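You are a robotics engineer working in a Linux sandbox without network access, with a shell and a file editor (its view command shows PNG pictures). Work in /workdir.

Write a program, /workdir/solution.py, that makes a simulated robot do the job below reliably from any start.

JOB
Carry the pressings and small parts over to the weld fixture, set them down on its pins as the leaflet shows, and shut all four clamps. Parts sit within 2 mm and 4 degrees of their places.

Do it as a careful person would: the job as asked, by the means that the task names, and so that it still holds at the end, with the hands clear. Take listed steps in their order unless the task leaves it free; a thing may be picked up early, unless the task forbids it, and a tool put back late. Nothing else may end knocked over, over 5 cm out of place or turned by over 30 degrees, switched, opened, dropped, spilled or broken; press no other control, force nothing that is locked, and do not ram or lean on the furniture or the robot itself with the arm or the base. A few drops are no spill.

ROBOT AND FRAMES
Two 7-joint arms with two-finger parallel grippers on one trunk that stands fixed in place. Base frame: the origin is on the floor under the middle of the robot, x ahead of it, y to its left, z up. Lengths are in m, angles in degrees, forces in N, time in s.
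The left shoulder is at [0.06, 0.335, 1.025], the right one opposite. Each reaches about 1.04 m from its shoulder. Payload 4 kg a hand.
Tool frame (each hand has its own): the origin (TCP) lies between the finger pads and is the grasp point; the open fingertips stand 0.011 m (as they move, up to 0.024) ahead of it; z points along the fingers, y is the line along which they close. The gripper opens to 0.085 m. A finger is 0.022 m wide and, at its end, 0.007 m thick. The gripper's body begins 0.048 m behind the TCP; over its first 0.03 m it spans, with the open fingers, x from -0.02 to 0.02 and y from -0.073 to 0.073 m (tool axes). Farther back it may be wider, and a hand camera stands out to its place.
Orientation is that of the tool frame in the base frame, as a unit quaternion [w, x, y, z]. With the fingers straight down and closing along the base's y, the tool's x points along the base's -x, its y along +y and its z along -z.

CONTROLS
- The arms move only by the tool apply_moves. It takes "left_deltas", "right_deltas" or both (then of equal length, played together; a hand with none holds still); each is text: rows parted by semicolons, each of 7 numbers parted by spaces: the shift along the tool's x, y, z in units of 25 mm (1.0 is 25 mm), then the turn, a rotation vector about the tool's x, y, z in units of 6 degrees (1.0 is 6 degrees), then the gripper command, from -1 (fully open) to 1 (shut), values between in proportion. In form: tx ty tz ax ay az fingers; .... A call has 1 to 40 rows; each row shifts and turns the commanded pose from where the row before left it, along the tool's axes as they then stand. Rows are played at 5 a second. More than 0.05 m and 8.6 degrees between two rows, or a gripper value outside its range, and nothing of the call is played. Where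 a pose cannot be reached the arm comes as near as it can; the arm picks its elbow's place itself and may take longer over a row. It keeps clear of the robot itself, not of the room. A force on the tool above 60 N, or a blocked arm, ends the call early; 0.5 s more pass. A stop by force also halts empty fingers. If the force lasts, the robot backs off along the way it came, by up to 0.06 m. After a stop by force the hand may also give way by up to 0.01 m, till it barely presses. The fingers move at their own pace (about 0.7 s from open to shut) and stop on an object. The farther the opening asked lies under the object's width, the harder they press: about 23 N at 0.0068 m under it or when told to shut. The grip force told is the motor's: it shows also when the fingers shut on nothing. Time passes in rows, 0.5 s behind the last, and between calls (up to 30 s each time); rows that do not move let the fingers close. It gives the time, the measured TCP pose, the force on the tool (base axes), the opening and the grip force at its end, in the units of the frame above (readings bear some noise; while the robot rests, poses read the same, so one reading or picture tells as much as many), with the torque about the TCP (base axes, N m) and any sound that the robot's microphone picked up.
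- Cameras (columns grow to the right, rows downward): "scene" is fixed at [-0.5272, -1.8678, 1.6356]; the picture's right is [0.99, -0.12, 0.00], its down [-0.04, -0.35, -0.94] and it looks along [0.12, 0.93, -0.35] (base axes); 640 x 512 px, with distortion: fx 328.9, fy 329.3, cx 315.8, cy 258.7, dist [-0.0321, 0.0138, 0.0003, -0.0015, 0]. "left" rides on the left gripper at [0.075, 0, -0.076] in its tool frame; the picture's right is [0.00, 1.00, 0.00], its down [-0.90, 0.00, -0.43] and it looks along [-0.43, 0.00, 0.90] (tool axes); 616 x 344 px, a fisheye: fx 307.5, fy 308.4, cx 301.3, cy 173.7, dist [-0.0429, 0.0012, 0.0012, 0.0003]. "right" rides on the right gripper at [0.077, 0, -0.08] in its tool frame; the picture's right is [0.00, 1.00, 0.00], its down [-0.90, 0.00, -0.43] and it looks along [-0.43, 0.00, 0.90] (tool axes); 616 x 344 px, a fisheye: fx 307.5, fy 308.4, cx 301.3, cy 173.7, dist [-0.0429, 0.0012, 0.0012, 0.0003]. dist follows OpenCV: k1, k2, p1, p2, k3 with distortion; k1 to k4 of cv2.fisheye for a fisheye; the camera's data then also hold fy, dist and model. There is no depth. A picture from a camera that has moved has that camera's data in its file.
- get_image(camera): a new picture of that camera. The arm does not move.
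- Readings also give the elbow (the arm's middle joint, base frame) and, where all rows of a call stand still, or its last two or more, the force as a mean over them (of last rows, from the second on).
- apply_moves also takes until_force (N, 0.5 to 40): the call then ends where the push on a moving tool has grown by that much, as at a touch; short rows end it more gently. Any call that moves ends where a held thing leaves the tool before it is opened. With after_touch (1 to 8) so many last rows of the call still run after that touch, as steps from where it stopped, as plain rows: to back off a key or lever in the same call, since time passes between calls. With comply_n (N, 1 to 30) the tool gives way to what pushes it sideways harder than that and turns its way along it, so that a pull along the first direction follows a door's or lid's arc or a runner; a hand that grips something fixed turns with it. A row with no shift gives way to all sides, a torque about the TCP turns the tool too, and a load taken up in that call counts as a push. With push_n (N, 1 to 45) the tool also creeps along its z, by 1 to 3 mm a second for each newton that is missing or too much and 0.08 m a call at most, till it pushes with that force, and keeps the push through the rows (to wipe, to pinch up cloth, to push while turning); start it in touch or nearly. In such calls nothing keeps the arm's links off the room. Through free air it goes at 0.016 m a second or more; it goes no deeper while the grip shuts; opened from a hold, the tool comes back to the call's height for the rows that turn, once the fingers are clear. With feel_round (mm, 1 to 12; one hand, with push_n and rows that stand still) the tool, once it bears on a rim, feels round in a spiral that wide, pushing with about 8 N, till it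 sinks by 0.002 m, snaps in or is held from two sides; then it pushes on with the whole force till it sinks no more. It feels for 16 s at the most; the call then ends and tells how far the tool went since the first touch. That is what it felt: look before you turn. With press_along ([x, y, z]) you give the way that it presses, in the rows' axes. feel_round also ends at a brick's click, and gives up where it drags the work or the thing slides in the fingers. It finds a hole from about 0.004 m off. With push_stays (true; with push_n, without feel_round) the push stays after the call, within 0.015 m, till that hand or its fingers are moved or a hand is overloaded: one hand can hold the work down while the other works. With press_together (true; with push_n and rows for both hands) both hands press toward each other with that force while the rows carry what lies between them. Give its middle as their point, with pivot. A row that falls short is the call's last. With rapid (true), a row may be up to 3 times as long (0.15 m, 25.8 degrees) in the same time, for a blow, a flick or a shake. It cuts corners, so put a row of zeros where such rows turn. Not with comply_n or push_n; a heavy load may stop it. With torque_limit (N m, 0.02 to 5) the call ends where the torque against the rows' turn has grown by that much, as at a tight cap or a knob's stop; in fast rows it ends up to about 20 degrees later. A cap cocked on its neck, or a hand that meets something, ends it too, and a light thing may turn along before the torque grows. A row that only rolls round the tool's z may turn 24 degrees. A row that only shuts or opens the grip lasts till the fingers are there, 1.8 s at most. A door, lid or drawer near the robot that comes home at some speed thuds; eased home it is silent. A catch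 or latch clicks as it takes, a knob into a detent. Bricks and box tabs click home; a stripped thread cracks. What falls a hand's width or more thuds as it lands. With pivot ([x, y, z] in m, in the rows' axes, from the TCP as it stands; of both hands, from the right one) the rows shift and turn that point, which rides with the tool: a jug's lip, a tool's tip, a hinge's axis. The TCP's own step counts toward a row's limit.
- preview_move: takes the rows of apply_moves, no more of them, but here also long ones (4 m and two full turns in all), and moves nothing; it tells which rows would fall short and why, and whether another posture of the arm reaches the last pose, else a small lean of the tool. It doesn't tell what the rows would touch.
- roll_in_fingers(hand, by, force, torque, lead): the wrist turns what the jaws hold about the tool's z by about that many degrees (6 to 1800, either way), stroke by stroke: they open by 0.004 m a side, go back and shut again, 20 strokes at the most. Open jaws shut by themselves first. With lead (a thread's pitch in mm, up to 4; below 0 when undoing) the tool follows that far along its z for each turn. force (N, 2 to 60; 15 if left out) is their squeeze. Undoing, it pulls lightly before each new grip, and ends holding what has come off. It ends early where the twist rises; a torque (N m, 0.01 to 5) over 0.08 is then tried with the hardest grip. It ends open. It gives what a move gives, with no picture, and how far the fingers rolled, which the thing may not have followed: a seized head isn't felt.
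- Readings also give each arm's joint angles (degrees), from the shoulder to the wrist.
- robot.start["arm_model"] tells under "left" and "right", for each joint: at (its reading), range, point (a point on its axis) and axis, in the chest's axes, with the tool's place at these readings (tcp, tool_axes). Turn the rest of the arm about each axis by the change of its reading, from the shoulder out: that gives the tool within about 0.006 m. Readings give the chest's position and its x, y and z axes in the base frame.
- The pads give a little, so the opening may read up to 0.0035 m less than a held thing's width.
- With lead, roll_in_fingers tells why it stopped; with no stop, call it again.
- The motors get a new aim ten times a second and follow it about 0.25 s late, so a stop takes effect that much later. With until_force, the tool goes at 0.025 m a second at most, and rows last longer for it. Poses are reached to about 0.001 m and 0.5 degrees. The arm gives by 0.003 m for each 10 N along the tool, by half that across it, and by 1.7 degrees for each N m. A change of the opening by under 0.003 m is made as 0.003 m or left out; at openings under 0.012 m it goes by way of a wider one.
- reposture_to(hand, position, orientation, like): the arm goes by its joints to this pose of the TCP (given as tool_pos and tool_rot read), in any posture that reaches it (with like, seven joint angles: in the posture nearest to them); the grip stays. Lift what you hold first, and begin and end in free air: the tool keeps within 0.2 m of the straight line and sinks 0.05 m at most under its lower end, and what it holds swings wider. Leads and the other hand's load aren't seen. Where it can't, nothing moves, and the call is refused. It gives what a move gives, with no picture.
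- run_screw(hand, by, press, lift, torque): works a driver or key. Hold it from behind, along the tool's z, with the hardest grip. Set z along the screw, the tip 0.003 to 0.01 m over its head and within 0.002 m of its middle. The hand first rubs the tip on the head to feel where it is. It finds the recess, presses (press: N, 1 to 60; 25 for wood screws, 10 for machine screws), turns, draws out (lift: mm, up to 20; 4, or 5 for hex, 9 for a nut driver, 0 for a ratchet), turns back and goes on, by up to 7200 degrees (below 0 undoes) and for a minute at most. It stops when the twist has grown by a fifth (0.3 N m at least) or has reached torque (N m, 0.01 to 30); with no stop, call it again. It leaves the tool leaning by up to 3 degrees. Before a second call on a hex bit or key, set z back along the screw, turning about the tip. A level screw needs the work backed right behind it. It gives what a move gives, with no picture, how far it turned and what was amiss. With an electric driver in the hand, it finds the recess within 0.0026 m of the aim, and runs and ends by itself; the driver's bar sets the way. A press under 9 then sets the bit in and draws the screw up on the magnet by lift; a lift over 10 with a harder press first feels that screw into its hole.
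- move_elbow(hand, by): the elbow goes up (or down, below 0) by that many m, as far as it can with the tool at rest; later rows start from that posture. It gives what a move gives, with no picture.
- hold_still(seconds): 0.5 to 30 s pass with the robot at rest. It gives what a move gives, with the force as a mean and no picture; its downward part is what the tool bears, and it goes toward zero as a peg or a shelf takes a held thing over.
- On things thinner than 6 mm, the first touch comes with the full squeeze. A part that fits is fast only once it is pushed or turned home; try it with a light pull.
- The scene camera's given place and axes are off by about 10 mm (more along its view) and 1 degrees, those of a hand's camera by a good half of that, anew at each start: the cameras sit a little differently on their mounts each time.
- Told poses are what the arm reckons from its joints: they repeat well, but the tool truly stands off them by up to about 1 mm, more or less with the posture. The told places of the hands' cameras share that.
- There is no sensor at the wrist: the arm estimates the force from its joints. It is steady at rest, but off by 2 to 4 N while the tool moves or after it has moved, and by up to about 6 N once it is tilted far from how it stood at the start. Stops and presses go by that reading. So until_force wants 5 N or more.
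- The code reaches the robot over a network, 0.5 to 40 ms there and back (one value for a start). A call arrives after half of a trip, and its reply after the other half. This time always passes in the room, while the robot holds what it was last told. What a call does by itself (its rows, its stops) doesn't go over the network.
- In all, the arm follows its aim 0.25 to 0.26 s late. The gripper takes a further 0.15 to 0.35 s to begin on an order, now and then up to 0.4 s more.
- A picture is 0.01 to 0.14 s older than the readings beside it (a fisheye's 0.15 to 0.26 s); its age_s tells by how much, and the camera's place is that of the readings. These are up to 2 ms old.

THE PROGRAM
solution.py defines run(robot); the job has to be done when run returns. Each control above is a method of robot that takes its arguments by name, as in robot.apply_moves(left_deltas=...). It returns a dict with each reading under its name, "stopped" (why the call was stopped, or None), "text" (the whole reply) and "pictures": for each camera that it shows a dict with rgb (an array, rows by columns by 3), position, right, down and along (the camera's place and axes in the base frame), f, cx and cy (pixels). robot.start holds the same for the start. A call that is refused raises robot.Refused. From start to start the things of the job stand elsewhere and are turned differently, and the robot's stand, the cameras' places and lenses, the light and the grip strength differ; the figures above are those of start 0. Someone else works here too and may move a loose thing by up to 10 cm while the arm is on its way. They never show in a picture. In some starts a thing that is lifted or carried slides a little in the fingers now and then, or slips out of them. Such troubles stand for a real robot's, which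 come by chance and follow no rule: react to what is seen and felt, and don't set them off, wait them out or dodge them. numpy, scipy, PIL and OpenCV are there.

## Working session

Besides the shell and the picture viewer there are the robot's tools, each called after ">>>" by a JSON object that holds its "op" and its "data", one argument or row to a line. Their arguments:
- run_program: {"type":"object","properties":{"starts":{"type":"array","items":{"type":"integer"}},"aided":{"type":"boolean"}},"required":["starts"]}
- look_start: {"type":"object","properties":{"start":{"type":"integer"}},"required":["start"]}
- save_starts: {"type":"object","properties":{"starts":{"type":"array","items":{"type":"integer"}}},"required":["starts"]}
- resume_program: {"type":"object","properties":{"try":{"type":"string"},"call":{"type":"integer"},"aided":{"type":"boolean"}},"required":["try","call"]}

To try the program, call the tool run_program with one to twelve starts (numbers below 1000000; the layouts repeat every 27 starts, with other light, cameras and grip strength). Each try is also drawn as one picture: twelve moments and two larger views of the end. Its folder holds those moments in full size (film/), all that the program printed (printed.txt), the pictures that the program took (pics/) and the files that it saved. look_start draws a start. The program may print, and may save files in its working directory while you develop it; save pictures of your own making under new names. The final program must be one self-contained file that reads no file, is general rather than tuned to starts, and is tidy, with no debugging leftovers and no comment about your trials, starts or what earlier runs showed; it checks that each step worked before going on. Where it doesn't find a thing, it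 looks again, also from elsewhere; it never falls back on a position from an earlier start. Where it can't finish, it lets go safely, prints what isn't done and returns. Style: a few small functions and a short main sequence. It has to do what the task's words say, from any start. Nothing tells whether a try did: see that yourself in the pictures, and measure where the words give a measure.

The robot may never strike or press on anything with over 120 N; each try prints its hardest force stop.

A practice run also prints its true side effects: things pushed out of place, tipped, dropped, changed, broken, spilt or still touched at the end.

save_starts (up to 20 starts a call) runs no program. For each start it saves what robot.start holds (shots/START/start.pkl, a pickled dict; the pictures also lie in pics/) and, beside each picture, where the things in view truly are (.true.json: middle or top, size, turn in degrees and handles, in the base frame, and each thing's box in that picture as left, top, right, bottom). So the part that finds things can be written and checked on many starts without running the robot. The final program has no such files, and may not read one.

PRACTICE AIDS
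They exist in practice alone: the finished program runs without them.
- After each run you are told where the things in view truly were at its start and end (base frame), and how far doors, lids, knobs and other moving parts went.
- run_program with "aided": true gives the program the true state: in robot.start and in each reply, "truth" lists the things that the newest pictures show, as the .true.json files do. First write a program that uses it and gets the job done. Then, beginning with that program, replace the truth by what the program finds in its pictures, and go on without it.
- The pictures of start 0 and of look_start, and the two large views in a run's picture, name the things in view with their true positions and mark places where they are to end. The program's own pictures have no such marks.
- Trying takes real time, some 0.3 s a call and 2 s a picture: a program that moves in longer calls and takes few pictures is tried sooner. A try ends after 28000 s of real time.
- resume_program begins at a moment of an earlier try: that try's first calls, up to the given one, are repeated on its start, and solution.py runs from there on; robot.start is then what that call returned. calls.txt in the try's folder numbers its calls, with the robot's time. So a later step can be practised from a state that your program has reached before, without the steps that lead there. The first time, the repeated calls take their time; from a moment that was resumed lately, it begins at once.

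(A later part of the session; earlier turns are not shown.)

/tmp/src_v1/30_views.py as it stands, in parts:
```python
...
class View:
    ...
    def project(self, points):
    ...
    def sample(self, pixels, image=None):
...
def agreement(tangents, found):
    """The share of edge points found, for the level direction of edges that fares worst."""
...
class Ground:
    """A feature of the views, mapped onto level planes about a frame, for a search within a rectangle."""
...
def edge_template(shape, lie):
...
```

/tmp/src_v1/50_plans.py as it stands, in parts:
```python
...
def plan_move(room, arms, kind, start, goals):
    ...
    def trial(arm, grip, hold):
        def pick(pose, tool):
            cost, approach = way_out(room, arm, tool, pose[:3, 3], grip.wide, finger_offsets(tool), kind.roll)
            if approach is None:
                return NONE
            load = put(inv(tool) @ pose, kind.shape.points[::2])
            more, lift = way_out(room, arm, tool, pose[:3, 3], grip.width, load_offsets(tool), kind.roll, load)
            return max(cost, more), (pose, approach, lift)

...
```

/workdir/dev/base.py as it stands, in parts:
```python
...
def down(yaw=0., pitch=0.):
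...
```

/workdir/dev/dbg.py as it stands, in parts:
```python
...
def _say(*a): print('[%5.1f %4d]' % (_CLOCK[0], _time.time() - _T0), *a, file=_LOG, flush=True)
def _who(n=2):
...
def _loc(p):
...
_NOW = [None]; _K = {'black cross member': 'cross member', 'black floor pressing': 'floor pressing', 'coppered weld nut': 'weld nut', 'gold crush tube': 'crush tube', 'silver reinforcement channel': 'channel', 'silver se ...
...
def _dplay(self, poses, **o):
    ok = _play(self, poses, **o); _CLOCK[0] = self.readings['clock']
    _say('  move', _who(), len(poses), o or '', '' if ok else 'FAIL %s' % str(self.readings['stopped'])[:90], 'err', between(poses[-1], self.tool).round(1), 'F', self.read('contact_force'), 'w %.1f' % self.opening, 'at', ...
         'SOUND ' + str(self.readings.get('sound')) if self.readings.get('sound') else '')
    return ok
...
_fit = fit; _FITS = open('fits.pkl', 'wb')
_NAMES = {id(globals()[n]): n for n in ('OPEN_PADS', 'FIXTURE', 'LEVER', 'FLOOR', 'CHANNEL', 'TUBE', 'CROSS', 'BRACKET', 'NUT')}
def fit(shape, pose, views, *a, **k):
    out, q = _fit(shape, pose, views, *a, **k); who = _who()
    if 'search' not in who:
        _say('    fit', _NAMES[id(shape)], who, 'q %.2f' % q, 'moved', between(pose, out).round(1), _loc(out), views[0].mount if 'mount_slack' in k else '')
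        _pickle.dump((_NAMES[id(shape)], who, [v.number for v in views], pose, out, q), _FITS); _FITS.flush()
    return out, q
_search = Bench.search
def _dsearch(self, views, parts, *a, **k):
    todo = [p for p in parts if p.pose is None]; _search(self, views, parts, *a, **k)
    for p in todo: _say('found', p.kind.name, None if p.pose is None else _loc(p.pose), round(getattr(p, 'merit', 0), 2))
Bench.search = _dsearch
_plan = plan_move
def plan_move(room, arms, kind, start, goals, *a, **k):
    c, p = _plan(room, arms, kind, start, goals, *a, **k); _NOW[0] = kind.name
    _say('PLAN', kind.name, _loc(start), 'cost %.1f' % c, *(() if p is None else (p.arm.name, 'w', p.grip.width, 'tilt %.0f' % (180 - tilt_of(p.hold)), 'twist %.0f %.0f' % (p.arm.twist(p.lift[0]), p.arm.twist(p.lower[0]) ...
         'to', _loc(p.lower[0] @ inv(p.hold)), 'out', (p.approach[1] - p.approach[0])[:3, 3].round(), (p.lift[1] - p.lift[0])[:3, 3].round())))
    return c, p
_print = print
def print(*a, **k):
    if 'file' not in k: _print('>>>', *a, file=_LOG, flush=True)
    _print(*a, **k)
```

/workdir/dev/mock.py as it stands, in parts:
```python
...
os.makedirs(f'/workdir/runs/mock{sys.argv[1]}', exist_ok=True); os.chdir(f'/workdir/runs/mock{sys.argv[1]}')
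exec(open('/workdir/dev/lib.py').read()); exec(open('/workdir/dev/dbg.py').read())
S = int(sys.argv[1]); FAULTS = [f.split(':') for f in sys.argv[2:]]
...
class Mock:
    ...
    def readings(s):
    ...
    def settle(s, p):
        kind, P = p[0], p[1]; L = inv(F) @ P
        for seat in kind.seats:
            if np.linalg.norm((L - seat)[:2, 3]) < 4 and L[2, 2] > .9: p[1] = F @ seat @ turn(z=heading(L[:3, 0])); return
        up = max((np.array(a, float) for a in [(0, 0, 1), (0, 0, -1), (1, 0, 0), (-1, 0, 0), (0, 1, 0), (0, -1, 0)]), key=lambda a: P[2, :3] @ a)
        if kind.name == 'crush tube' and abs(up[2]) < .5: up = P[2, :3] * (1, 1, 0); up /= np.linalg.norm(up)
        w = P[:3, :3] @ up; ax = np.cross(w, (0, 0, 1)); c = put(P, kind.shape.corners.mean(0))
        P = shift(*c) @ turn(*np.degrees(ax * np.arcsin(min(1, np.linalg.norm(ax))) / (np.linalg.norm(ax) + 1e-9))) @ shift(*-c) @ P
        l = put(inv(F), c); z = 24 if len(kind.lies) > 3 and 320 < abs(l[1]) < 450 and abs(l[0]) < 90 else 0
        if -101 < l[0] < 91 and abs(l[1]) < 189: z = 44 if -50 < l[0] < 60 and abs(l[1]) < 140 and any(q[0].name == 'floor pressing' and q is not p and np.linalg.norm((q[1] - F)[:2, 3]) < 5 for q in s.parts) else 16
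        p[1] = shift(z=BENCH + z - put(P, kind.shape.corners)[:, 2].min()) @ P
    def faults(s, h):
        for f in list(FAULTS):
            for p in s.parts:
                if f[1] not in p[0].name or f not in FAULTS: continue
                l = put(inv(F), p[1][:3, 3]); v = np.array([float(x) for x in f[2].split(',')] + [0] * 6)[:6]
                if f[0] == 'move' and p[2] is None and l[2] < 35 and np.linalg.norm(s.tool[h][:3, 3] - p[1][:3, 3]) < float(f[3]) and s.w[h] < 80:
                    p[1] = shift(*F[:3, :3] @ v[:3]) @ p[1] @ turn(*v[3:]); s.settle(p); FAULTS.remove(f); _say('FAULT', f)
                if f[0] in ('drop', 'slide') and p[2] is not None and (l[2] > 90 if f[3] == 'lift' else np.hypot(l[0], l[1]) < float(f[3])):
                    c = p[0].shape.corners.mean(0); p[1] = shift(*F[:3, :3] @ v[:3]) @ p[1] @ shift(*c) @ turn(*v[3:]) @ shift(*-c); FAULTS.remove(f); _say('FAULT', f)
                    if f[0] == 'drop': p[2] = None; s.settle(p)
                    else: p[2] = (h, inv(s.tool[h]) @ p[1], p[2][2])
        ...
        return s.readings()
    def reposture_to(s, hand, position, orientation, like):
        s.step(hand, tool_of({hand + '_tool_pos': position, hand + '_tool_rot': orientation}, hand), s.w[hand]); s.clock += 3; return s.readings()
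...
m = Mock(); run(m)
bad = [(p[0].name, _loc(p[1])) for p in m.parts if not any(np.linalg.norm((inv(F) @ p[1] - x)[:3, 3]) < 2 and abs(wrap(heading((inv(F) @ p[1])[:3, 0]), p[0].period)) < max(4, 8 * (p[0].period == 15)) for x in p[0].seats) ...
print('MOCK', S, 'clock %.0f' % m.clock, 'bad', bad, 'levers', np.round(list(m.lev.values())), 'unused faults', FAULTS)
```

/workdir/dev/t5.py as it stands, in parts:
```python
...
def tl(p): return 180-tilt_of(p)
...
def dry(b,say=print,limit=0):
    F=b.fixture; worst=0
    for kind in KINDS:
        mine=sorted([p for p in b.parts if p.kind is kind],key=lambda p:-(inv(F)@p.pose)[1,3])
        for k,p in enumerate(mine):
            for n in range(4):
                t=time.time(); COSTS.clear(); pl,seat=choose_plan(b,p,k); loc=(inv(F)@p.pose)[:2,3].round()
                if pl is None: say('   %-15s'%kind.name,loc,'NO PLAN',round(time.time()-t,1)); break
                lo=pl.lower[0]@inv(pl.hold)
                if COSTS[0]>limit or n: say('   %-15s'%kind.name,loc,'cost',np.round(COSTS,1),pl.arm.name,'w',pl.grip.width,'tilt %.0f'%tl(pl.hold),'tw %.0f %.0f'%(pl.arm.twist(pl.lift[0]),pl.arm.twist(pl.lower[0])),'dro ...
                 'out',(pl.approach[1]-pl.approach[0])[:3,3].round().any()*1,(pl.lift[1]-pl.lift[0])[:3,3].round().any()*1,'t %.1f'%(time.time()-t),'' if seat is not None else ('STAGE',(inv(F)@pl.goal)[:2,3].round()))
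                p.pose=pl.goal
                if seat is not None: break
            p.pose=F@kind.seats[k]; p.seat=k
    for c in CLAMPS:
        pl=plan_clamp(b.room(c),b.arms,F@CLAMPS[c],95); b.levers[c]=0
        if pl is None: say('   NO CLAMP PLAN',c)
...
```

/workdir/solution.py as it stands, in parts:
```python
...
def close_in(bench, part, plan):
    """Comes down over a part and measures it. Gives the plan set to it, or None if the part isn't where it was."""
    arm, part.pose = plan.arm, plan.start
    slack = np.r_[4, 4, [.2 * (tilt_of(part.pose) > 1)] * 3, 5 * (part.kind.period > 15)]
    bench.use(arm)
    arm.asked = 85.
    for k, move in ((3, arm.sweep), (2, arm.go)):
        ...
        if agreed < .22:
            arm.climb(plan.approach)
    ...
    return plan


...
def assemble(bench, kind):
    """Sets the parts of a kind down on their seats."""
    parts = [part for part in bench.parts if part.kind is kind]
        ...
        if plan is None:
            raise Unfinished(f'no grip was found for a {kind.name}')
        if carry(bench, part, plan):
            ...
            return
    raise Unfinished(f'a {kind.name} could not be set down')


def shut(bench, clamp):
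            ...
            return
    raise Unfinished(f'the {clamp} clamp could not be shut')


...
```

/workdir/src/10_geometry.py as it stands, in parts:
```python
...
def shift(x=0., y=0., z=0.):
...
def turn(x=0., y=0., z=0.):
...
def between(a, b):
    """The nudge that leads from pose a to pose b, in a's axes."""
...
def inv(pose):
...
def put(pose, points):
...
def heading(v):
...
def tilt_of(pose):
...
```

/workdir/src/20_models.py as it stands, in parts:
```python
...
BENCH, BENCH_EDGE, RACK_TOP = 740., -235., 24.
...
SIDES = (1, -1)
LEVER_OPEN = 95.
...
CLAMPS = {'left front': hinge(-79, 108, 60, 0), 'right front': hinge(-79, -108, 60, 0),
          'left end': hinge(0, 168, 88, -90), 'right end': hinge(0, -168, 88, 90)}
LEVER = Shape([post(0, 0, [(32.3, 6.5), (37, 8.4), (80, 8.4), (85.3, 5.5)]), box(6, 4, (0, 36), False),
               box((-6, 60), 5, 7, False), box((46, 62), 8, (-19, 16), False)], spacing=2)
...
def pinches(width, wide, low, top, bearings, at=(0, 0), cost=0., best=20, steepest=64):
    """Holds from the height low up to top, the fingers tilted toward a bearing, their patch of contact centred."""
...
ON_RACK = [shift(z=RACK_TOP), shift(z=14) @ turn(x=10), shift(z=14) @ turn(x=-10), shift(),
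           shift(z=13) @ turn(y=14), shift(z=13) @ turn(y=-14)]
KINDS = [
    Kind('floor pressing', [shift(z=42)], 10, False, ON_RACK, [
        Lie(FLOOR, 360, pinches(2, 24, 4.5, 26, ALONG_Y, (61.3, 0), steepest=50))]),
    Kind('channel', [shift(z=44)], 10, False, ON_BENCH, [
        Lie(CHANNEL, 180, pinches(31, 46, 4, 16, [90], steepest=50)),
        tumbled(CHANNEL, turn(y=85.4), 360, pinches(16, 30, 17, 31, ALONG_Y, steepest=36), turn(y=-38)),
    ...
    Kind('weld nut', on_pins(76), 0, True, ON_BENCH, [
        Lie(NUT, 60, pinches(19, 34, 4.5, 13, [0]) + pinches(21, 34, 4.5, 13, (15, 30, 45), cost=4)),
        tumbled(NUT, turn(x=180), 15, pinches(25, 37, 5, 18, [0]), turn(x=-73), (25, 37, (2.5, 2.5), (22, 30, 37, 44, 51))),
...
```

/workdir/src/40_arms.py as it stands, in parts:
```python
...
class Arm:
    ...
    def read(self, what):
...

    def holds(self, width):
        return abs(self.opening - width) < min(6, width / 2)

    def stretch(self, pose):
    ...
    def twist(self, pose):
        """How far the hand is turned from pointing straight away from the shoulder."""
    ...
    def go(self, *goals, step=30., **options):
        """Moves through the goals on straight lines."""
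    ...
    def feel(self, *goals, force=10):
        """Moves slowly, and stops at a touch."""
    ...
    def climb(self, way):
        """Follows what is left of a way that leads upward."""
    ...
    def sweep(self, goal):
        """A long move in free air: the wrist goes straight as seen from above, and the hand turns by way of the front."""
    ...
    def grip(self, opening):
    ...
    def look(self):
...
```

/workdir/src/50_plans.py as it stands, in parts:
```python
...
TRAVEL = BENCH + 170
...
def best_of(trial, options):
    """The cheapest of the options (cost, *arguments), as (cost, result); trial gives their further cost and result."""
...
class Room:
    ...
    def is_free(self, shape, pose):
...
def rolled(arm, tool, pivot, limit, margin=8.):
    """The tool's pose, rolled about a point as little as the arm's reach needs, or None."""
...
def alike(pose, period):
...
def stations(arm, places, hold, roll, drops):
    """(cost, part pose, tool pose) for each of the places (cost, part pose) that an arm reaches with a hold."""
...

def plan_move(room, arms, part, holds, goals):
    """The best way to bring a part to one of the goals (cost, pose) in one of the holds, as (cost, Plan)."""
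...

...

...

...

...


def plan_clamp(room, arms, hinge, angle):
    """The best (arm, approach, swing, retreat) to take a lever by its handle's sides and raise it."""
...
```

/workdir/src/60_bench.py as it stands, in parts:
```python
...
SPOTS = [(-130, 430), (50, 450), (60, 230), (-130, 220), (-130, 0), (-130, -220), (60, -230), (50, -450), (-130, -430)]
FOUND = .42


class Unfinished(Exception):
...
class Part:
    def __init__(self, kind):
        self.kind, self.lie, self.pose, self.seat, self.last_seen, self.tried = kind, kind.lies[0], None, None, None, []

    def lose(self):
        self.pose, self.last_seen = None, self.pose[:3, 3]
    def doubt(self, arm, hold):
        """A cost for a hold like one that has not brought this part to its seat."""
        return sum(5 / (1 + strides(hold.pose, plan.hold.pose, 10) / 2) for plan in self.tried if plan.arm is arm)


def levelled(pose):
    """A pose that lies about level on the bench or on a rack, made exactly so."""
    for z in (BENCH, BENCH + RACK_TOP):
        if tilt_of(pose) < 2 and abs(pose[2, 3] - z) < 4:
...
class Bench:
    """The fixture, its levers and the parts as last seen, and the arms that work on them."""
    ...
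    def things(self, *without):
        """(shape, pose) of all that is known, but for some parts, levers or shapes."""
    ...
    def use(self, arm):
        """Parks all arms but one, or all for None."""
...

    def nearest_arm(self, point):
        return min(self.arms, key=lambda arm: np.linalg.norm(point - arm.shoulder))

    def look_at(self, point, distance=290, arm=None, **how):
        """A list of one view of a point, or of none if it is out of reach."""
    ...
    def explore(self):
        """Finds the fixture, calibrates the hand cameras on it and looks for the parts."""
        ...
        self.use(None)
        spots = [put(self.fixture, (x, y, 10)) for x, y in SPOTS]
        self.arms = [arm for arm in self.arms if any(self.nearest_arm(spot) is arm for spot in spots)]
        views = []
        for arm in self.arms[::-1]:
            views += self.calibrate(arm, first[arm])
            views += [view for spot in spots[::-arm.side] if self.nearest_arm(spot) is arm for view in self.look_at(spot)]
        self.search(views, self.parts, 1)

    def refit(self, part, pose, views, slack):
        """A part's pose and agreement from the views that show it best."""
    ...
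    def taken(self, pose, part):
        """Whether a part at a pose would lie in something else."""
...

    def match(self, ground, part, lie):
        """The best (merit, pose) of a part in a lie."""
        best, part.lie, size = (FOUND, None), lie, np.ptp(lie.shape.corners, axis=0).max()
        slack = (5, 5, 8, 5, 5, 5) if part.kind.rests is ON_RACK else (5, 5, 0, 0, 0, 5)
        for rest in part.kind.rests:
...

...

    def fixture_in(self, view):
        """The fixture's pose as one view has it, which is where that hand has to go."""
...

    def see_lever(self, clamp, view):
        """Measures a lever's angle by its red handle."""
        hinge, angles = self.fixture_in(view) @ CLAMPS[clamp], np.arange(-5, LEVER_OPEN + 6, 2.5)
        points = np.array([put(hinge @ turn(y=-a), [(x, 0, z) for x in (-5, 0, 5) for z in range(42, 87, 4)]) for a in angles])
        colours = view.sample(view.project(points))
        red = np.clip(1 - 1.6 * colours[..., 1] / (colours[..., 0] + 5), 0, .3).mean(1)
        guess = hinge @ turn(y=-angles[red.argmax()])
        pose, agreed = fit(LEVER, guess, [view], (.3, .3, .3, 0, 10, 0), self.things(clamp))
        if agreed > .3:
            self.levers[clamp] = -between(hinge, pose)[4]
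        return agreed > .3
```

```bash
cd /workdir && python3 - <<'EOF'
import re
def sub(path, old, new, count=1):
    s = open(path).read(); assert old in s, (path, old); open(path, 'w').write(s.replace(old, new, count))
sub('src/40_arms.py', '''    def holds(self, width):
        return abs(self.opening - width) < min(6, width / 2)
''', '''    def is_loaded(self):
        return self.asked == 0 and self.opening > .8

    def holds(self, width):
        return self.is_loaded() and -3 < self.opening - width < 4
''')
sub('src/20_models.py', "pinches(21, 34, 4.5, 13, (15, 30, 45), cost=4)", "pinches(19, 34, 4.5, 13, (15, 30, 45), cost=4)")
s = open('src/60_bench.py').read()
a, b = s.index('    def match(self'), s.index('    def fixture_in')
s = s[:a] + '''    def ground(self, views, near=None):
        """The edges that the views show all over the bench, or near a point."""
        if near is None:
            return Ground(views, edge_directions, self.fixture @ shift(x=-20), (220, 580), 2, 170)
        return Ground(views, edge_directions, shift(*near[:2], BENCH), (30, 30), 2, 170)

    def match(self, ground, part, lie, but):
        """The best Sighting of a part in a lie, but for those at some other sightings."""
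        best, part.lie, size = Sighting(FAINT, None, lie), lie, np.ptp(lie.shape.corners, axis=0).max()
        slack = (5, 5, 8, 5, 5, 5) if part.kind.rests is ON_RACK else (5, 5, 0, 0, 0, 5)
        for rest in part.kind.rests:
            yaws = np.arange(0, lie.period, min(15, 600 / size))
            for score, guess in ground.search(edge_template(lie.shape, rest), yaws, 3 if size > 100 else 14, 15):
                if score < best.merit - .2 or self.taken(guess @ rest, part) or any(
                        np.linalg.norm((guess - other.pose)[:2, 3]) < 25 for other in but):
                    continue
                for mistaken in (0, 90)[:1 + (40 < size < 60)]:
                    pose, agreed = self.refit(part, guess @ rest @ turn(z=mistaken), ground.views, slack)
                    if (score + agreed) / 2 > best.merit:
                        best = Sighting((score + agreed) / 2, levelled(pose), lie)
            if best.merit > SURE:
                break
        return best

    def search(self, ground, part, but=()):
        """The best Sighting of a part in any lie. Where they look alike, upright is the likeliest."""
        sightings = [self.match(ground, part, lie, but) for lie in part.kind.lies]
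        return max(sightings, key=lambda seen: (seen.pose is not None) * (seen.merit + part.trust(seen.lie)))

    def inspect(self, part, seen):
        """A sighting as it turns out from close by."""
        views = [view for swing in (-45, 0, 45) for view in self.look_at(seen.pose[:3, 3], 200, swing=swing, least_tilt=35)]
        closer = self.search(self.ground(views, seen.pose[:3, 3]), part)
        return seen._replace(merit=0) if closer.pose is None else closer

    def seek(self, part):
        """Looks for a part where it was last, then all over the bench, then from other sides. True if it is found."""
        rounds = [(FOUND, [(spot, swing) for spot in self.spots()]) for swing in (0, 45, -45)]
        if part.last_seen is not None:
            rounds.insert(0, (SURE, [(np.r_[part.last_seen[:2], BENCH + 10], swing) for swing in (-40, 40)]))
        views, inspected = [], []
        for enough, looks in rounds:
            views += [view for spot, swing in looks for view in self.look_at(spot, swing=swing, least_tilt=25 + abs(swing) // 4)]
            ground = self.ground(views)
            for _ in range(3):
                seen = self.search(ground, part, inspected)
                inspected += [] if seen.pose is None else [self.inspect(part, seen)]
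                if seen.pose is None or inspected[-1].merit > SURE:
                    break
            best = max(inspected, key=lambda seen: seen.merit, default=seen)
            if best.merit > enough:
                _, part.pose, part.lie = best
                return True
        return False

''' + s[b:]
a = s.index('    def see_lever')
s = s[:a] + '''    def see_lever(self, clamp, view):
        """Measures a lever's angle by its red handle. False if that isn't in sight."""
        hinge, angles = self.fixture_in(view) @ CLAMPS[clamp], np.arange(-5, LEVER_OPEN + 6, 2.5)
        points = np.array([put(hinge @ turn(y=-a), [(x, 0, z) for x in (-5, 0, 5) for z in range(42, 87, 4)]) for a in angles])
        pixels = view.project(points)
        colours = view.sample(pixels)
        red = (np.clip(1 - 1.6 * colours[..., 1] / (colours[..., 0] + 5), 0, .3) * view.sample(pixels, view.clear)).mean(1)
        if red.max() < .15:
            return False
        angle = angles[red > .9 * red.max()].mean()
        pose, agreed = fit(LEVER, hinge @ turn(y=-angle), [view], (.3, .3, .3, 0, 10, 0), self.things(clamp))
        self.levers[clamp] = -between(hinge, pose)[4] if agreed > .3 else angle
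        return True
'''
s = s.replace('''FOUND = .42
''', '''FAINT, FOUND, SURE = .36, .44, .56
Sighting = namedtuple('Sighting', 'merit pose lie')
''')
s = s.replace('''        self.kind, self.lie, self.pose, self.seat, self.last_seen, self.tried = kind, kind.lies[0], None, None, None, []

''', '''        self.kind, self.lie, self.pose, self.seat, self.last_seen = kind, kind.lies[0], None, None, None
        self.tried, self.misjudged = [], []

    def is_upright(self):
        return self.lie is self.kind.lies[0]

''')
s = s.replace('''for plan in self.tried if plan.arm is arm)
''', '''for plan in self.tried if plan.arm is arm)

    def trust(self, lie):
        """A bonus for a lie, less where the fingers have found the part not to lie so."""
        return .06 * (lie is self.kind.lies[0]) - .06 * sum(lie is other for other in self.misjudged)
''')
s = s.replace('''        spots = [put(self.fixture, (x, y, 10)) for x, y in SPOTS]
        self.arms = [arm for arm in self.arms if any(self.nearest_arm(spot) is arm for spot in spots)]
''', '''        self.arms = [arm for arm in self.arms if any(self.nearest_arm(spot) is arm for spot in self.spots())]
''')
s = s.replace('''for spot in spots[::-arm.side] if self.nearest_arm(spot) is arm for view in self.look_at(spot)]
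        self.search(views, self.parts, 1)
''', '''for spot in self.spots()[::-arm.side] if self.nearest_arm(spot) is arm for view in self.look_at(spot)]
        ground = self.ground(views)
        for part in self.parts:
            seen = self.match(ground, part, part.lie, ())
            part.pose = seen.pose if seen.merit > FOUND else None
''')
s = s.replace('''    def nearest_arm(self''', '''    def spots(self):
        return [put(self.fixture, (x, y, 10)) for x, y in SPOTS]

    def nearest_arm(self''')
open('src/60_bench.py', 'w').write(s)
EOF
cat > src/70_job.py <<'EOF'


# ---------------------------------------------------------------- the job

ATTEMPTS, SHUT = 12, 10
LAY_BYS = [(x, s * y) for x, y in ((-165, 0), (-165, 30), (-160, 230), (-160, 290), (-90, 260), (-160, 370), (-160, 450),
                                   (-110, 510), (0, 520), (0, 300)) for s in SIDES]


def lay_bys(bench, room, part, landing):
    """The free places on the bench for a part that is set down in the pose landing, turned any way."""
    shape, period = part.lie.shape, part.lie.period if part.is_upright() else 360
    places = [bench.fixture @ shift(x, y) @ turn(z=yaw) @ landing for x, y in LAY_BYS for yaw in range(0, period, 45)]
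    return [place for place in places if room.is_free(shape, place)
            and put(inv(bench.fixture) @ place, shape.corners)[:, 0].min() > BENCH_EDGE + 20]


def choose_plan(bench, part, seat):
    """A plan to a seat and that seat, or a plan to a lay-by and None: to right the part, or to take it anew there."""
    room, lie, arms = bench.room(part), part.lie, bench.arms
    seats = [(0, pose) for pose in alike(bench.fixture @ part.kind.seats[seat], part.kind.lies[0].period)]
    if part.is_upright():
        cost, plan = plan_move(room, arms, part, lie.holds, seats)
    else:
        cost, plan = plan_move(room, arms, part, lie.turns, [(0, place) for place in lay_bys(bench, room, part, lie.righted)])
        seat = None
    if cost > 18:
        places = [place for place in lay_bys(bench, room, part, shift()) if np.linalg.norm(place - part.pose) > 60]
        ahead = prospects(arms, part, places, seats) if part.is_upright() else np.full(len(places), 4)
        detour, other = plan_move(room, arms, part, lie.holds, list(zip(ahead, places)))
        if detour + 10 < cost:
            return other, None
    return plan, seat


def measure(bench, part, view):
    """The pose in which a loose part best fits a view, near to where it was, and its agreement."""
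    slack = np.r_[4, 4, [.2 * (tilt_of(part.pose) > 1)] * 3, 5 * (part.lie.period > 15)]
    best = bench.refit(part, part.pose, [view], slack)
    for offset in ((4, 0), (-4, 0), (0, 4), (0, -4)) if best[1] < .6 else ():
        other = bench.refit(part, shift(*offset) @ part.pose, [view], slack)
        best = other if other[1] > best[1] + .08 else best
    return best


def close_in(bench, part, plan):
    """Comes down over a part and measures it. Gives the plan set to it, or None if the part isn't where it was."""
    arm, part.pose = plan.arm, plan.start
    bench.use(arm)
    arm.asked = 85.
    for k, move in ((3, arm.sweep), (2, arm.go)):
        pose, agreed = measure(bench, part, arm.look()) if move(plan.approach[k]) else (None, 0)
        if agreed < .22:
            arm.climb(plan.approach)
            return None
        fix, part.pose, arm.asked = pose @ inv(part.pose), pose, plan.hold.wide
        plan = plan._replace(start=pose, approach=[fix @ p for p in plan.approach], lift=[fix @ p for p in plan.lift])
    return plan


def pick_up(part, plan):
    """Takes a part and lifts it to the travel height. True if it is in the hand then."""
    arm = plan.arm
    if not arm.feel(*plan.approach[2::-1]):
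        return False
    arm.grip(0)
    if not arm.holds(plan.hold.width):
        part.misjudged.append(part.lie)
        return False
    return arm.feel(*plan.lift[1:3], force=20) and arm.go(plan.lift[3]) and arm.is_loaded()


def set_down(plan, down, up):
    """Lowers what the hand may hold along one way, till it touches, lets go and leaves along another."""
    arm = plan.arm
    if arm.is_loaded():
        arm.feel(*(pose for pose in down[::-1] if pose[2, 3] < arm.tool[2, 3] - 1))
    arm.grip(plan.hold.wide)
    arm.climb(up)


def see_in_hand(part, plan, view):
    """A carried part's pose in the tool frame. It can have slid and tipped only between the pads."""
    hold = inv(plan.start) @ plan.lift[0]
    grasp = view.tool @ inv(hold) @ shift(*put(hold, (0, 0, 15))) @ turn(z=heading(hold[:3, 1]) - 90)
    best, enough = view.tool @ inv(hold), .3
    slack = .5, .4, .7, .5 * (plan.hold.width < 3), .5, 3 * (part.lie.period == 60)
    for sag, pitch, droop in ((0, 0, 0), (5, 0, 0), (0, 8, 0), (0, -8, 0), (0, 16, 0), (0, -16, 0), (10, 0, 0), (0, 0, 6), (0, 0, -6)):
        guess = grasp @ shift(z=-sag) @ turn(droop, pitch) @ inv(grasp) @ view.tool @ inv(hold)
        pose, agreed = fit(part.lie.shape, guess, [view], slack, reaches=(9, 6, 4, 3, 2), about=grasp)
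        if agreed > enough:
            best, enough = pose, agreed + .12
        enough = max(enough, .4)
        if enough > .62:
            break
    return inv(view.tool) @ best


def lower(bench, part, plan):
    """Lines a held part up over its pins and lowers it. Gives its seat as that hand's camera has it, or None."""
    arm, fix, held = plan.arm, shift(), inv(plan.lift[0]) @ plan.start

    def tool_at(k, aside=0.):
        pose = shift(*aside * np.cross(arm.tool[:3, 1], (0, 0, 1))) @ fix @ plan.lower[k] @ inv(plan.hold.pose)
        tool = rolled(arm, pose @ inv(held), pose[:3, 3], part.kind.roll + 3, 0)
        return pose @ inv(held) if tool is None else tool

    for aside in (0, 0, 2.5, -2.5):
        for k, move in ((3, arm.sweep), (2, arm.go), (2, arm.go)):
            if not (move(tool_at(k)) and arm.is_loaded()):
                return None
            view = arm.look()
            held, fix = see_in_hand(part, plan, view), bench.fixture_in(view) @ inv(bench.fixture)
            part.pose = arm.tool @ held
            if k == 2 and np.linalg.norm(between(arm.tool, tool_at(2)) / (1, 1, 1, .7, .7, .7)) < 2:
                break
        arm.feel(tool_at(2, aside), tool_at(0, aside))
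        if arm.tool[2, 3] < tool_at(0)[2, 3] + 15 or not arm.feel(tool_at(2, aside), force=25) and not arm.is_loaded():
            return fix @ plan.goal
    return None


def let_go(bench, part, plan, goal):
    """Opens the hand, draws it up and tells whether the part is seen to sit at its goal."""
    arm = plan.arm
    arm.grip(plan.hold.wide)
    arm.go(*(shift(*(arm.tool - plan.retreat[0])[:3, 3]) @ pose for pose in plan.retreat[1:3]))
    views = [arm.look()]
    arm.climb(plan.retreat)
    for swing in (35, -35, None):
        pose, agreed = bench.refit(part, goal, views, (.3, .3, .6, .3, .3, .5))
        miss = between(goal, pose)
        if agreed > .25 and np.hypot(*miss[:2]) < 2.5 and abs(miss[2]) < 4 and np.hypot(*miss[3:5]) < 5:
            return True
        views = bench.look_at(goal[:3, 3], 220, arm, swing=swing, least_tilt=50) if swing else []
    return False


def fetch(bench, part, plan):
    """Gets a part into the hand. Gives the plan set to where it lay, or None."""
    plan = close_in(bench, part, plan)
    if plan is None or pick_up(part, plan):
        return plan
    return set_down(plan, plan.lift, plan.approach)


def put_back(part, plan):
    """Draws the hand up, and takes what it still holds back to where it lay."""
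    arm = plan.arm
    arm.go(shift(z=max(0, plan.lower[3][2, 3] - arm.tool[2, 3])) @ arm.tool)
    if arm.is_loaded():
        arm.sweep(plan.lift[3]) or arm.detour(plan.lift[3])
        set_down(plan, plan.lift, plan.approach)
        part.pose = plan.start


def carry(bench, part, plan, seated):
    """One try at a plan, which ends with the hand empty and clear. True if the part sits on its pins then."""
    part.tried.append(plan)
    plan = fetch(bench, part, plan)
    goal = lower(bench, part, plan) if plan and seated else None
    if goal is not None:
        felt, part.pose = plan.arm.is_loaded(), plan.goal
        if not let_go(bench, part, plan, goal):
            part.lose()
            if bench.seek(part) or not felt:
                return False
        part.pose, part.lie = plan.goal, part.kind.lies[0]
        return True
    if plan and not seated and plan.arm.sweep(plan.lower[3]) and plan.arm.is_loaded():
        set_down(plan, plan.lower, plan.retreat)
        part.pose = plan.goal
        part.tried.clear()
    elif plan:
        put_back(part, plan)
    part.lose()
    return False


def assemble(bench, kind):
    """Sets the parts of a kind down on their seats."""
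    parts = [part for part in bench.parts if part.kind is kind]
    for _ in range(ATTEMPTS * len(parts)):
        loose = [part for part in parts if part.seat is None]
        if not all(part.pose is not None or bench.seek(part) for part in loose):
            raise Unfinished(f'a {kind.name} was not found')
        part = max(loose, key=lambda part: put(inv(bench.fixture), part.pose[:3, 3])[1])
        plan, seat = choose_plan(bench, part, min(set(range(len(parts))) - {part.seat for part in parts}))
        if plan is None:
            raise Unfinished(f'no grip was found for a {kind.name}')
        if carry(bench, part, plan, seat is not None):
            part.seat = seat
        if all(part.seat is not None for part in parts):
            return
    raise Unfinished(f'a {kind.name} could not be set down')


def raise_lever(bench, clamp, arm, approach, swing, retreat):
    """Takes a clamp's lever by its handle and swings it up, unless it is seen to stand elsewhere than was planned."""
    angle = bench.levers[clamp]
    bench.use(arm)
    arm.asked = 85.
    view = arm.look() if arm.sweep(approach[3]) else None
    if view is None or bench.see_lever(clamp, view) and abs(bench.levers[clamp] - angle) > 10:
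        return
    fix, arm.asked = bench.fixture_in(view) @ inv(bench.fixture), 36.
    if arm.go(fix @ approach[2]) and arm.feel(fix @ approach[1], fix @ approach[0]):
        arm.grip(0)
        arm.feel(*(fix @ pose for pose in swing[1:]), force=35)
    arm.grip(36.)
    at_end = np.linalg.norm(arm.tool - swing[-1]) < 15
    arm.climb([fix @ pose for pose in retreat] if at_end else [shift(z=TRAVEL + 30 - arm.tool[2, 3]) @ arm.tool])
    arm.grip(85.)


def shut(bench, clamp):
    """Raises a clamp's lever until it is seen to stand upright."""
    for _ in range(4):
        hinge = bench.fixture @ CLAMPS[clamp]
        plan = plan_clamp(bench.room(clamp), bench.arms, hinge, bench.levers[clamp])
        if plan is None:
            break
        raise_lever(bench, clamp, *plan)
        bench.see_lever(clamp, plan[0].look())
        for swing in (0, 40, -40):
            if bench.levers[clamp] < SHUT:
                return
            for view in bench.look_at(put(hinge, (0, 0, 40)), arm=plan[0], swing=swing):
                bench.see_lever(clamp, view)
        if bench.levers[clamp] < SHUT:
            return
    raise Unfinished(f'the {clamp} clamp could not be shut')


def run(robot):
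    bench = Bench(robot)
    try:
        bench.explore()
        for kind in KINDS:
            assemble(bench, kind)
        for clamp in CLAMPS:
            shut(bench, clamp)
    except (Unfinished, robot.Refused) as reason:
        left = [part.kind.name for part in bench.parts if part.seat is None]
        left += [f'{clamp} clamp' for clamp, angle in bench.levers.items() if angle >= SHUT]
        print(f'Stopped ({reason}). Not done: {", ".join(left)}.')
    bench.use(None)
EOF
python3 - <<'EOF'
def sub(path, old, new, count=1):
    s = open(path).read(); assert old in s, (path, old); open(path, 'w').write(s.replace(old, new, count))
sub('/workdir/src/50_plans.py', '''def plan_move(room''', '''def prospects(arms, part, places, goals):
    """For each place, about what it would cost to bring a part from there to one of the goals."""
    def least(arm, hold, poses):
        return min((station[0] for station in stations(arm, poses, hold, part.kind.roll, [0])), default=np.inf)

    endings = sorted(((hold.cost + least(arm, hold, goals), arm, hold) for arm in arms for hold in part.lie.holds), key=lambda e: e[0])
    return [best_of(lambda arm, hold: (least(arm, hold, [(0, pose) for pose in alike(place, part.lie.period)]), None), endings)[0]
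            for place in places]


def plan_move(room''')
# --- dev pieces
p='/workdir/dev/dbg.py'; s=open(p).read()
a=s.index('_NAMES = {'); b=s.index('_print = print')
s=s[:a]+'''_NAMES = {id(globals()[n]): n for n in ('OPEN_PADS', 'FIXTURE', 'LEVER', 'FLOOR', 'CHANNEL', 'TUBE', 'CROSS', 'BRACKET', 'NUT')}
for _k in KINDS:
    for _n, _l in enumerate(_k.lies[1:]): _NAMES[id(_l.shape)] = _NAMES[id(_k.lies[0].shape)] + str(_n + 1); globals()[_NAMES[id(_l.shape)]] = _l.shape
def fit(shape, pose, views, *a, **k):
    out, q = _fit(shape, pose, views, *a, **k); who = _who()
    if 'match' not in who:
        _say('    fit', _NAMES[id(shape)], who, 'q %.2f' % q, 'moved', between(pose, out).round(1), _loc(out), views[0].mount if 'mount_slack' in k else '')
        _pickle.dump((_NAMES[id(shape)], who, [v.number for v in views], pose, out, q), _FITS); _FITS.flush()
    return out, q
_match = Bench.match
def _dmatch(self, ground, part, lie, but):
    seen = _match(self, ground, part, lie, but); _NOW[0] = part.kind.name if 'explore' not in _who() else None
    if seen.pose is not None or 'explore' in _who():
        _say('  match', _who(), _NAMES[id(lie.shape)], '%.2f' % seen.merit, None if seen.pose is None else _loc(seen.pose))
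        if seen.pose is not None: _pickle.dump((_NAMES[id(lie.shape)], 'match', [ground.views[-1].number], seen.pose, seen.pose, seen.merit), _FITS); _FITS.flush()
    return seen
Bench.match = _dmatch
_seek = Bench.seek
def _dseek(self, part):
    _NOW[0] = part.kind.name; _say('SEEK', part.kind.name); ok = _seek(self, part)
    _say('SOUGHT', part.kind.name, ok, *((_NAMES[id(part.lie.shape)], _loc(part.pose)) if ok else ())); return ok
Bench.seek = _dseek
_lever = Bench.see_lever
def _dlever(self, clamp, view):
    ok = _lever(self, clamp, view); _say('  lever', clamp, ok, '%.1f' % self.levers[clamp]); return ok
Bench.see_lever = _dlever
_hand = see_in_hand
def see_in_hand(part, plan, view):
    held = _hand(part, plan, view); _say('  in hand', _loc(view.tool @ held), 'slid', between(inv(plan.lift[0]) @ plan.start, held).round(1))
    _pickle.dump((_NAMES[id(part.lie.shape)], 'held', [view.number], view.tool @ inv(plan.lift[0]) @ plan.start, view.tool @ held, 2), _FITS); _FITS.flush(); return held
_plan = plan_move
def plan_move(room, arms, part, holds, goals):
    c, p = _plan(room, arms, part, holds, goals); _NOW[0] = part.kind.name
    _say('PLAN', _NAMES[id(part.lie.shape)], _loc(part.pose), 'cost %.1f' % c, *(() if p is None else (p.arm.name, 'w', p.hold.width, 'tilt %.0f' % (180 - tilt_of(p.hold.pose)), 'twist %.0f %.0f' % (p.arm.twist(p.lift[0]), p.arm.twist(p.lower[0])),
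         'to', _loc(p.lower[0] @ inv(p.hold.pose)), 'out', (p.approach[1] - p.approach[0])[:3, 3].round(), (p.lift[1] - p.lift[0])[:3, 3].round())))
    return c, p
'''+s[b:]
s=s.replace("'' if ok else 'FAIL %s' % str(self.readings['stopped'])[:90]", "'' if ok else 'FAIL %s' % (str(self.readings['stopped'])[:90] if self.readings['stopped'] else 'REACH')")
open(p,'w').write(s)
p='/workdir/dev/mock.py'; s=open(p).read()
s=s.replace('kind.shape','kind.lies[0].shape').replace('p[0].shape','p[0].lies[0].shape').replace('len(kind.lies) > 3','kind.rests is ON_RACK').replace('p[0].period','p[0].lies[0].period').replace('orientation, like):','orientation, like=None):')
s=s.replace('''        up = max((np.array(a, float) for a in [(0, 0, 1), (0, 0, -1), (1, 0, 0), (-1, 0, 0), (0, 1, 0), (0, -1, 0)]), key=lambda a: P[2, :3] @ a)
        if kind.name == 'crush tube' and abs(up[2]) < .5: up = P[2, :3] * (1, 1, 0); up /= np.linalg.norm(up)
''','''        pts = kind.lies[0].shape.corners; hull = ConvexHull(pts); com = {'weld nut': (0, 0, 5.7), 'seat bracket': (0, 0, 15.5), 'channel': (0, 0, 4.8)}.get(kind.name, pts.mean(0)); up = P[2, :3].copy(); d = pts - com
        for it in range(4000):
            low = d[(d @ up).argmin()]; g = low - up * (low @ up); up += g / 20 * (.004 if it < 3500 else .0005); up /= np.linalg.norm(up)
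        up = -hull.equations[(hull.equations[:, :3] @ up).argmin(), :3]
''')
open(p,'w').write(s)
p='/workdir/dev/t5.py'; s=open(p).read()
s=s.replace('inv(pl.hold)','inv(pl.hold.pose)').replace('pl.grip.width','pl.hold.width').replace('tl(pl.hold)','tl(pl.hold.pose)')
open(p,'w').write(s)
EOF
dev/mk.sh dev/dbg.py; (time python3 dev/t5.py 0 10 18 24 > /tmp/a.txt 2>&1) 2>&1 | grep real; cat /tmp/a.txt
```

```text
05:32:19
real	0m21.979s
start 0 [715. -70.] 0
start 10 [715. -70.] 0
   seat bracket    [-73. 308.] cost [inf 5.4] left w 48 tilt 20 tw -56 89 drop 0 roll 0/0 out 0 0 t 0.6 ('STAGE', array([  0., 520.]))
   seat bracket    [  0. 520.] cost [8.8] left w 40 tilt 20 tw -12 31 drop 9 roll 0/0 out 0 0 t 0.3 
start 18 [ 715. -120.] 0
   floor pressing  [  0. 384.] cost [13.7] left w 2 tilt 44 tw 1 -71 drop 0 roll 0/8 out 0 0 t 0.3 
   seat bracket    [ 54. 264.] cost [inf 6.8] left w 48 tilt 10 tw 2 89 drop 0 roll 0/0 out 0 0 t 0.3 ('STAGE', array([  0., 520.]))
   seat bracket    [  0. 520.] cost [8.9] left w 40 tilt 20 tw -7 35 drop 9 roll 0/0 out 0 0 t 0.3 
   seat bracket    [  24. -260.] cost [ inf 11.7] right w 48 tilt 50 tw 15 62 drop 0 roll 0/0 out 1 1 t 1.8 ('STAGE', array([-160.,  290.]))
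   seat bracket    [-160.  290.] cost [5.4] right w 48 tilt 10 tw 48 82 drop 0 roll 0/0 out 0 0 t 0.6 
start 24 [715. -70.] 0
   seat bracket    [  58. -244.] cost [ inf 11.8] right w 40 tilt 64 tw 76 0 drop 0 roll 0/0 out 1 1 t 0.8 ('STAGE', array([-160.,  230.]))
   seat bracket    [-160.  230.] cost [7.1] left w 48 tilt 44 tw -42 -69 drop 0 roll 0/0 out 0 0 t 0.7 
```

```bash
cd /workdir && (time python3 dev/mock.py 2 drop:nut:0,0,0,180:lift drop:bracket:0,0,0,180:lift > /tmp/a.txt 2>&1) 2>&1 | grep real & (time python3 dev/mock.py 18 drop:tube:10,0,0,90:lift drop:channel:0,0,0,0,90:lift move:nut:-60,0,0,0,0,30:100 > /tmp/b.txt 2>&1) 2>&1 | grep real; wait; tail -5 /tmp/a.txt /tmp/b.txt
```

```text
real	1m24.111s
real	1m24.526stail: option used in invalid context -- 5
```

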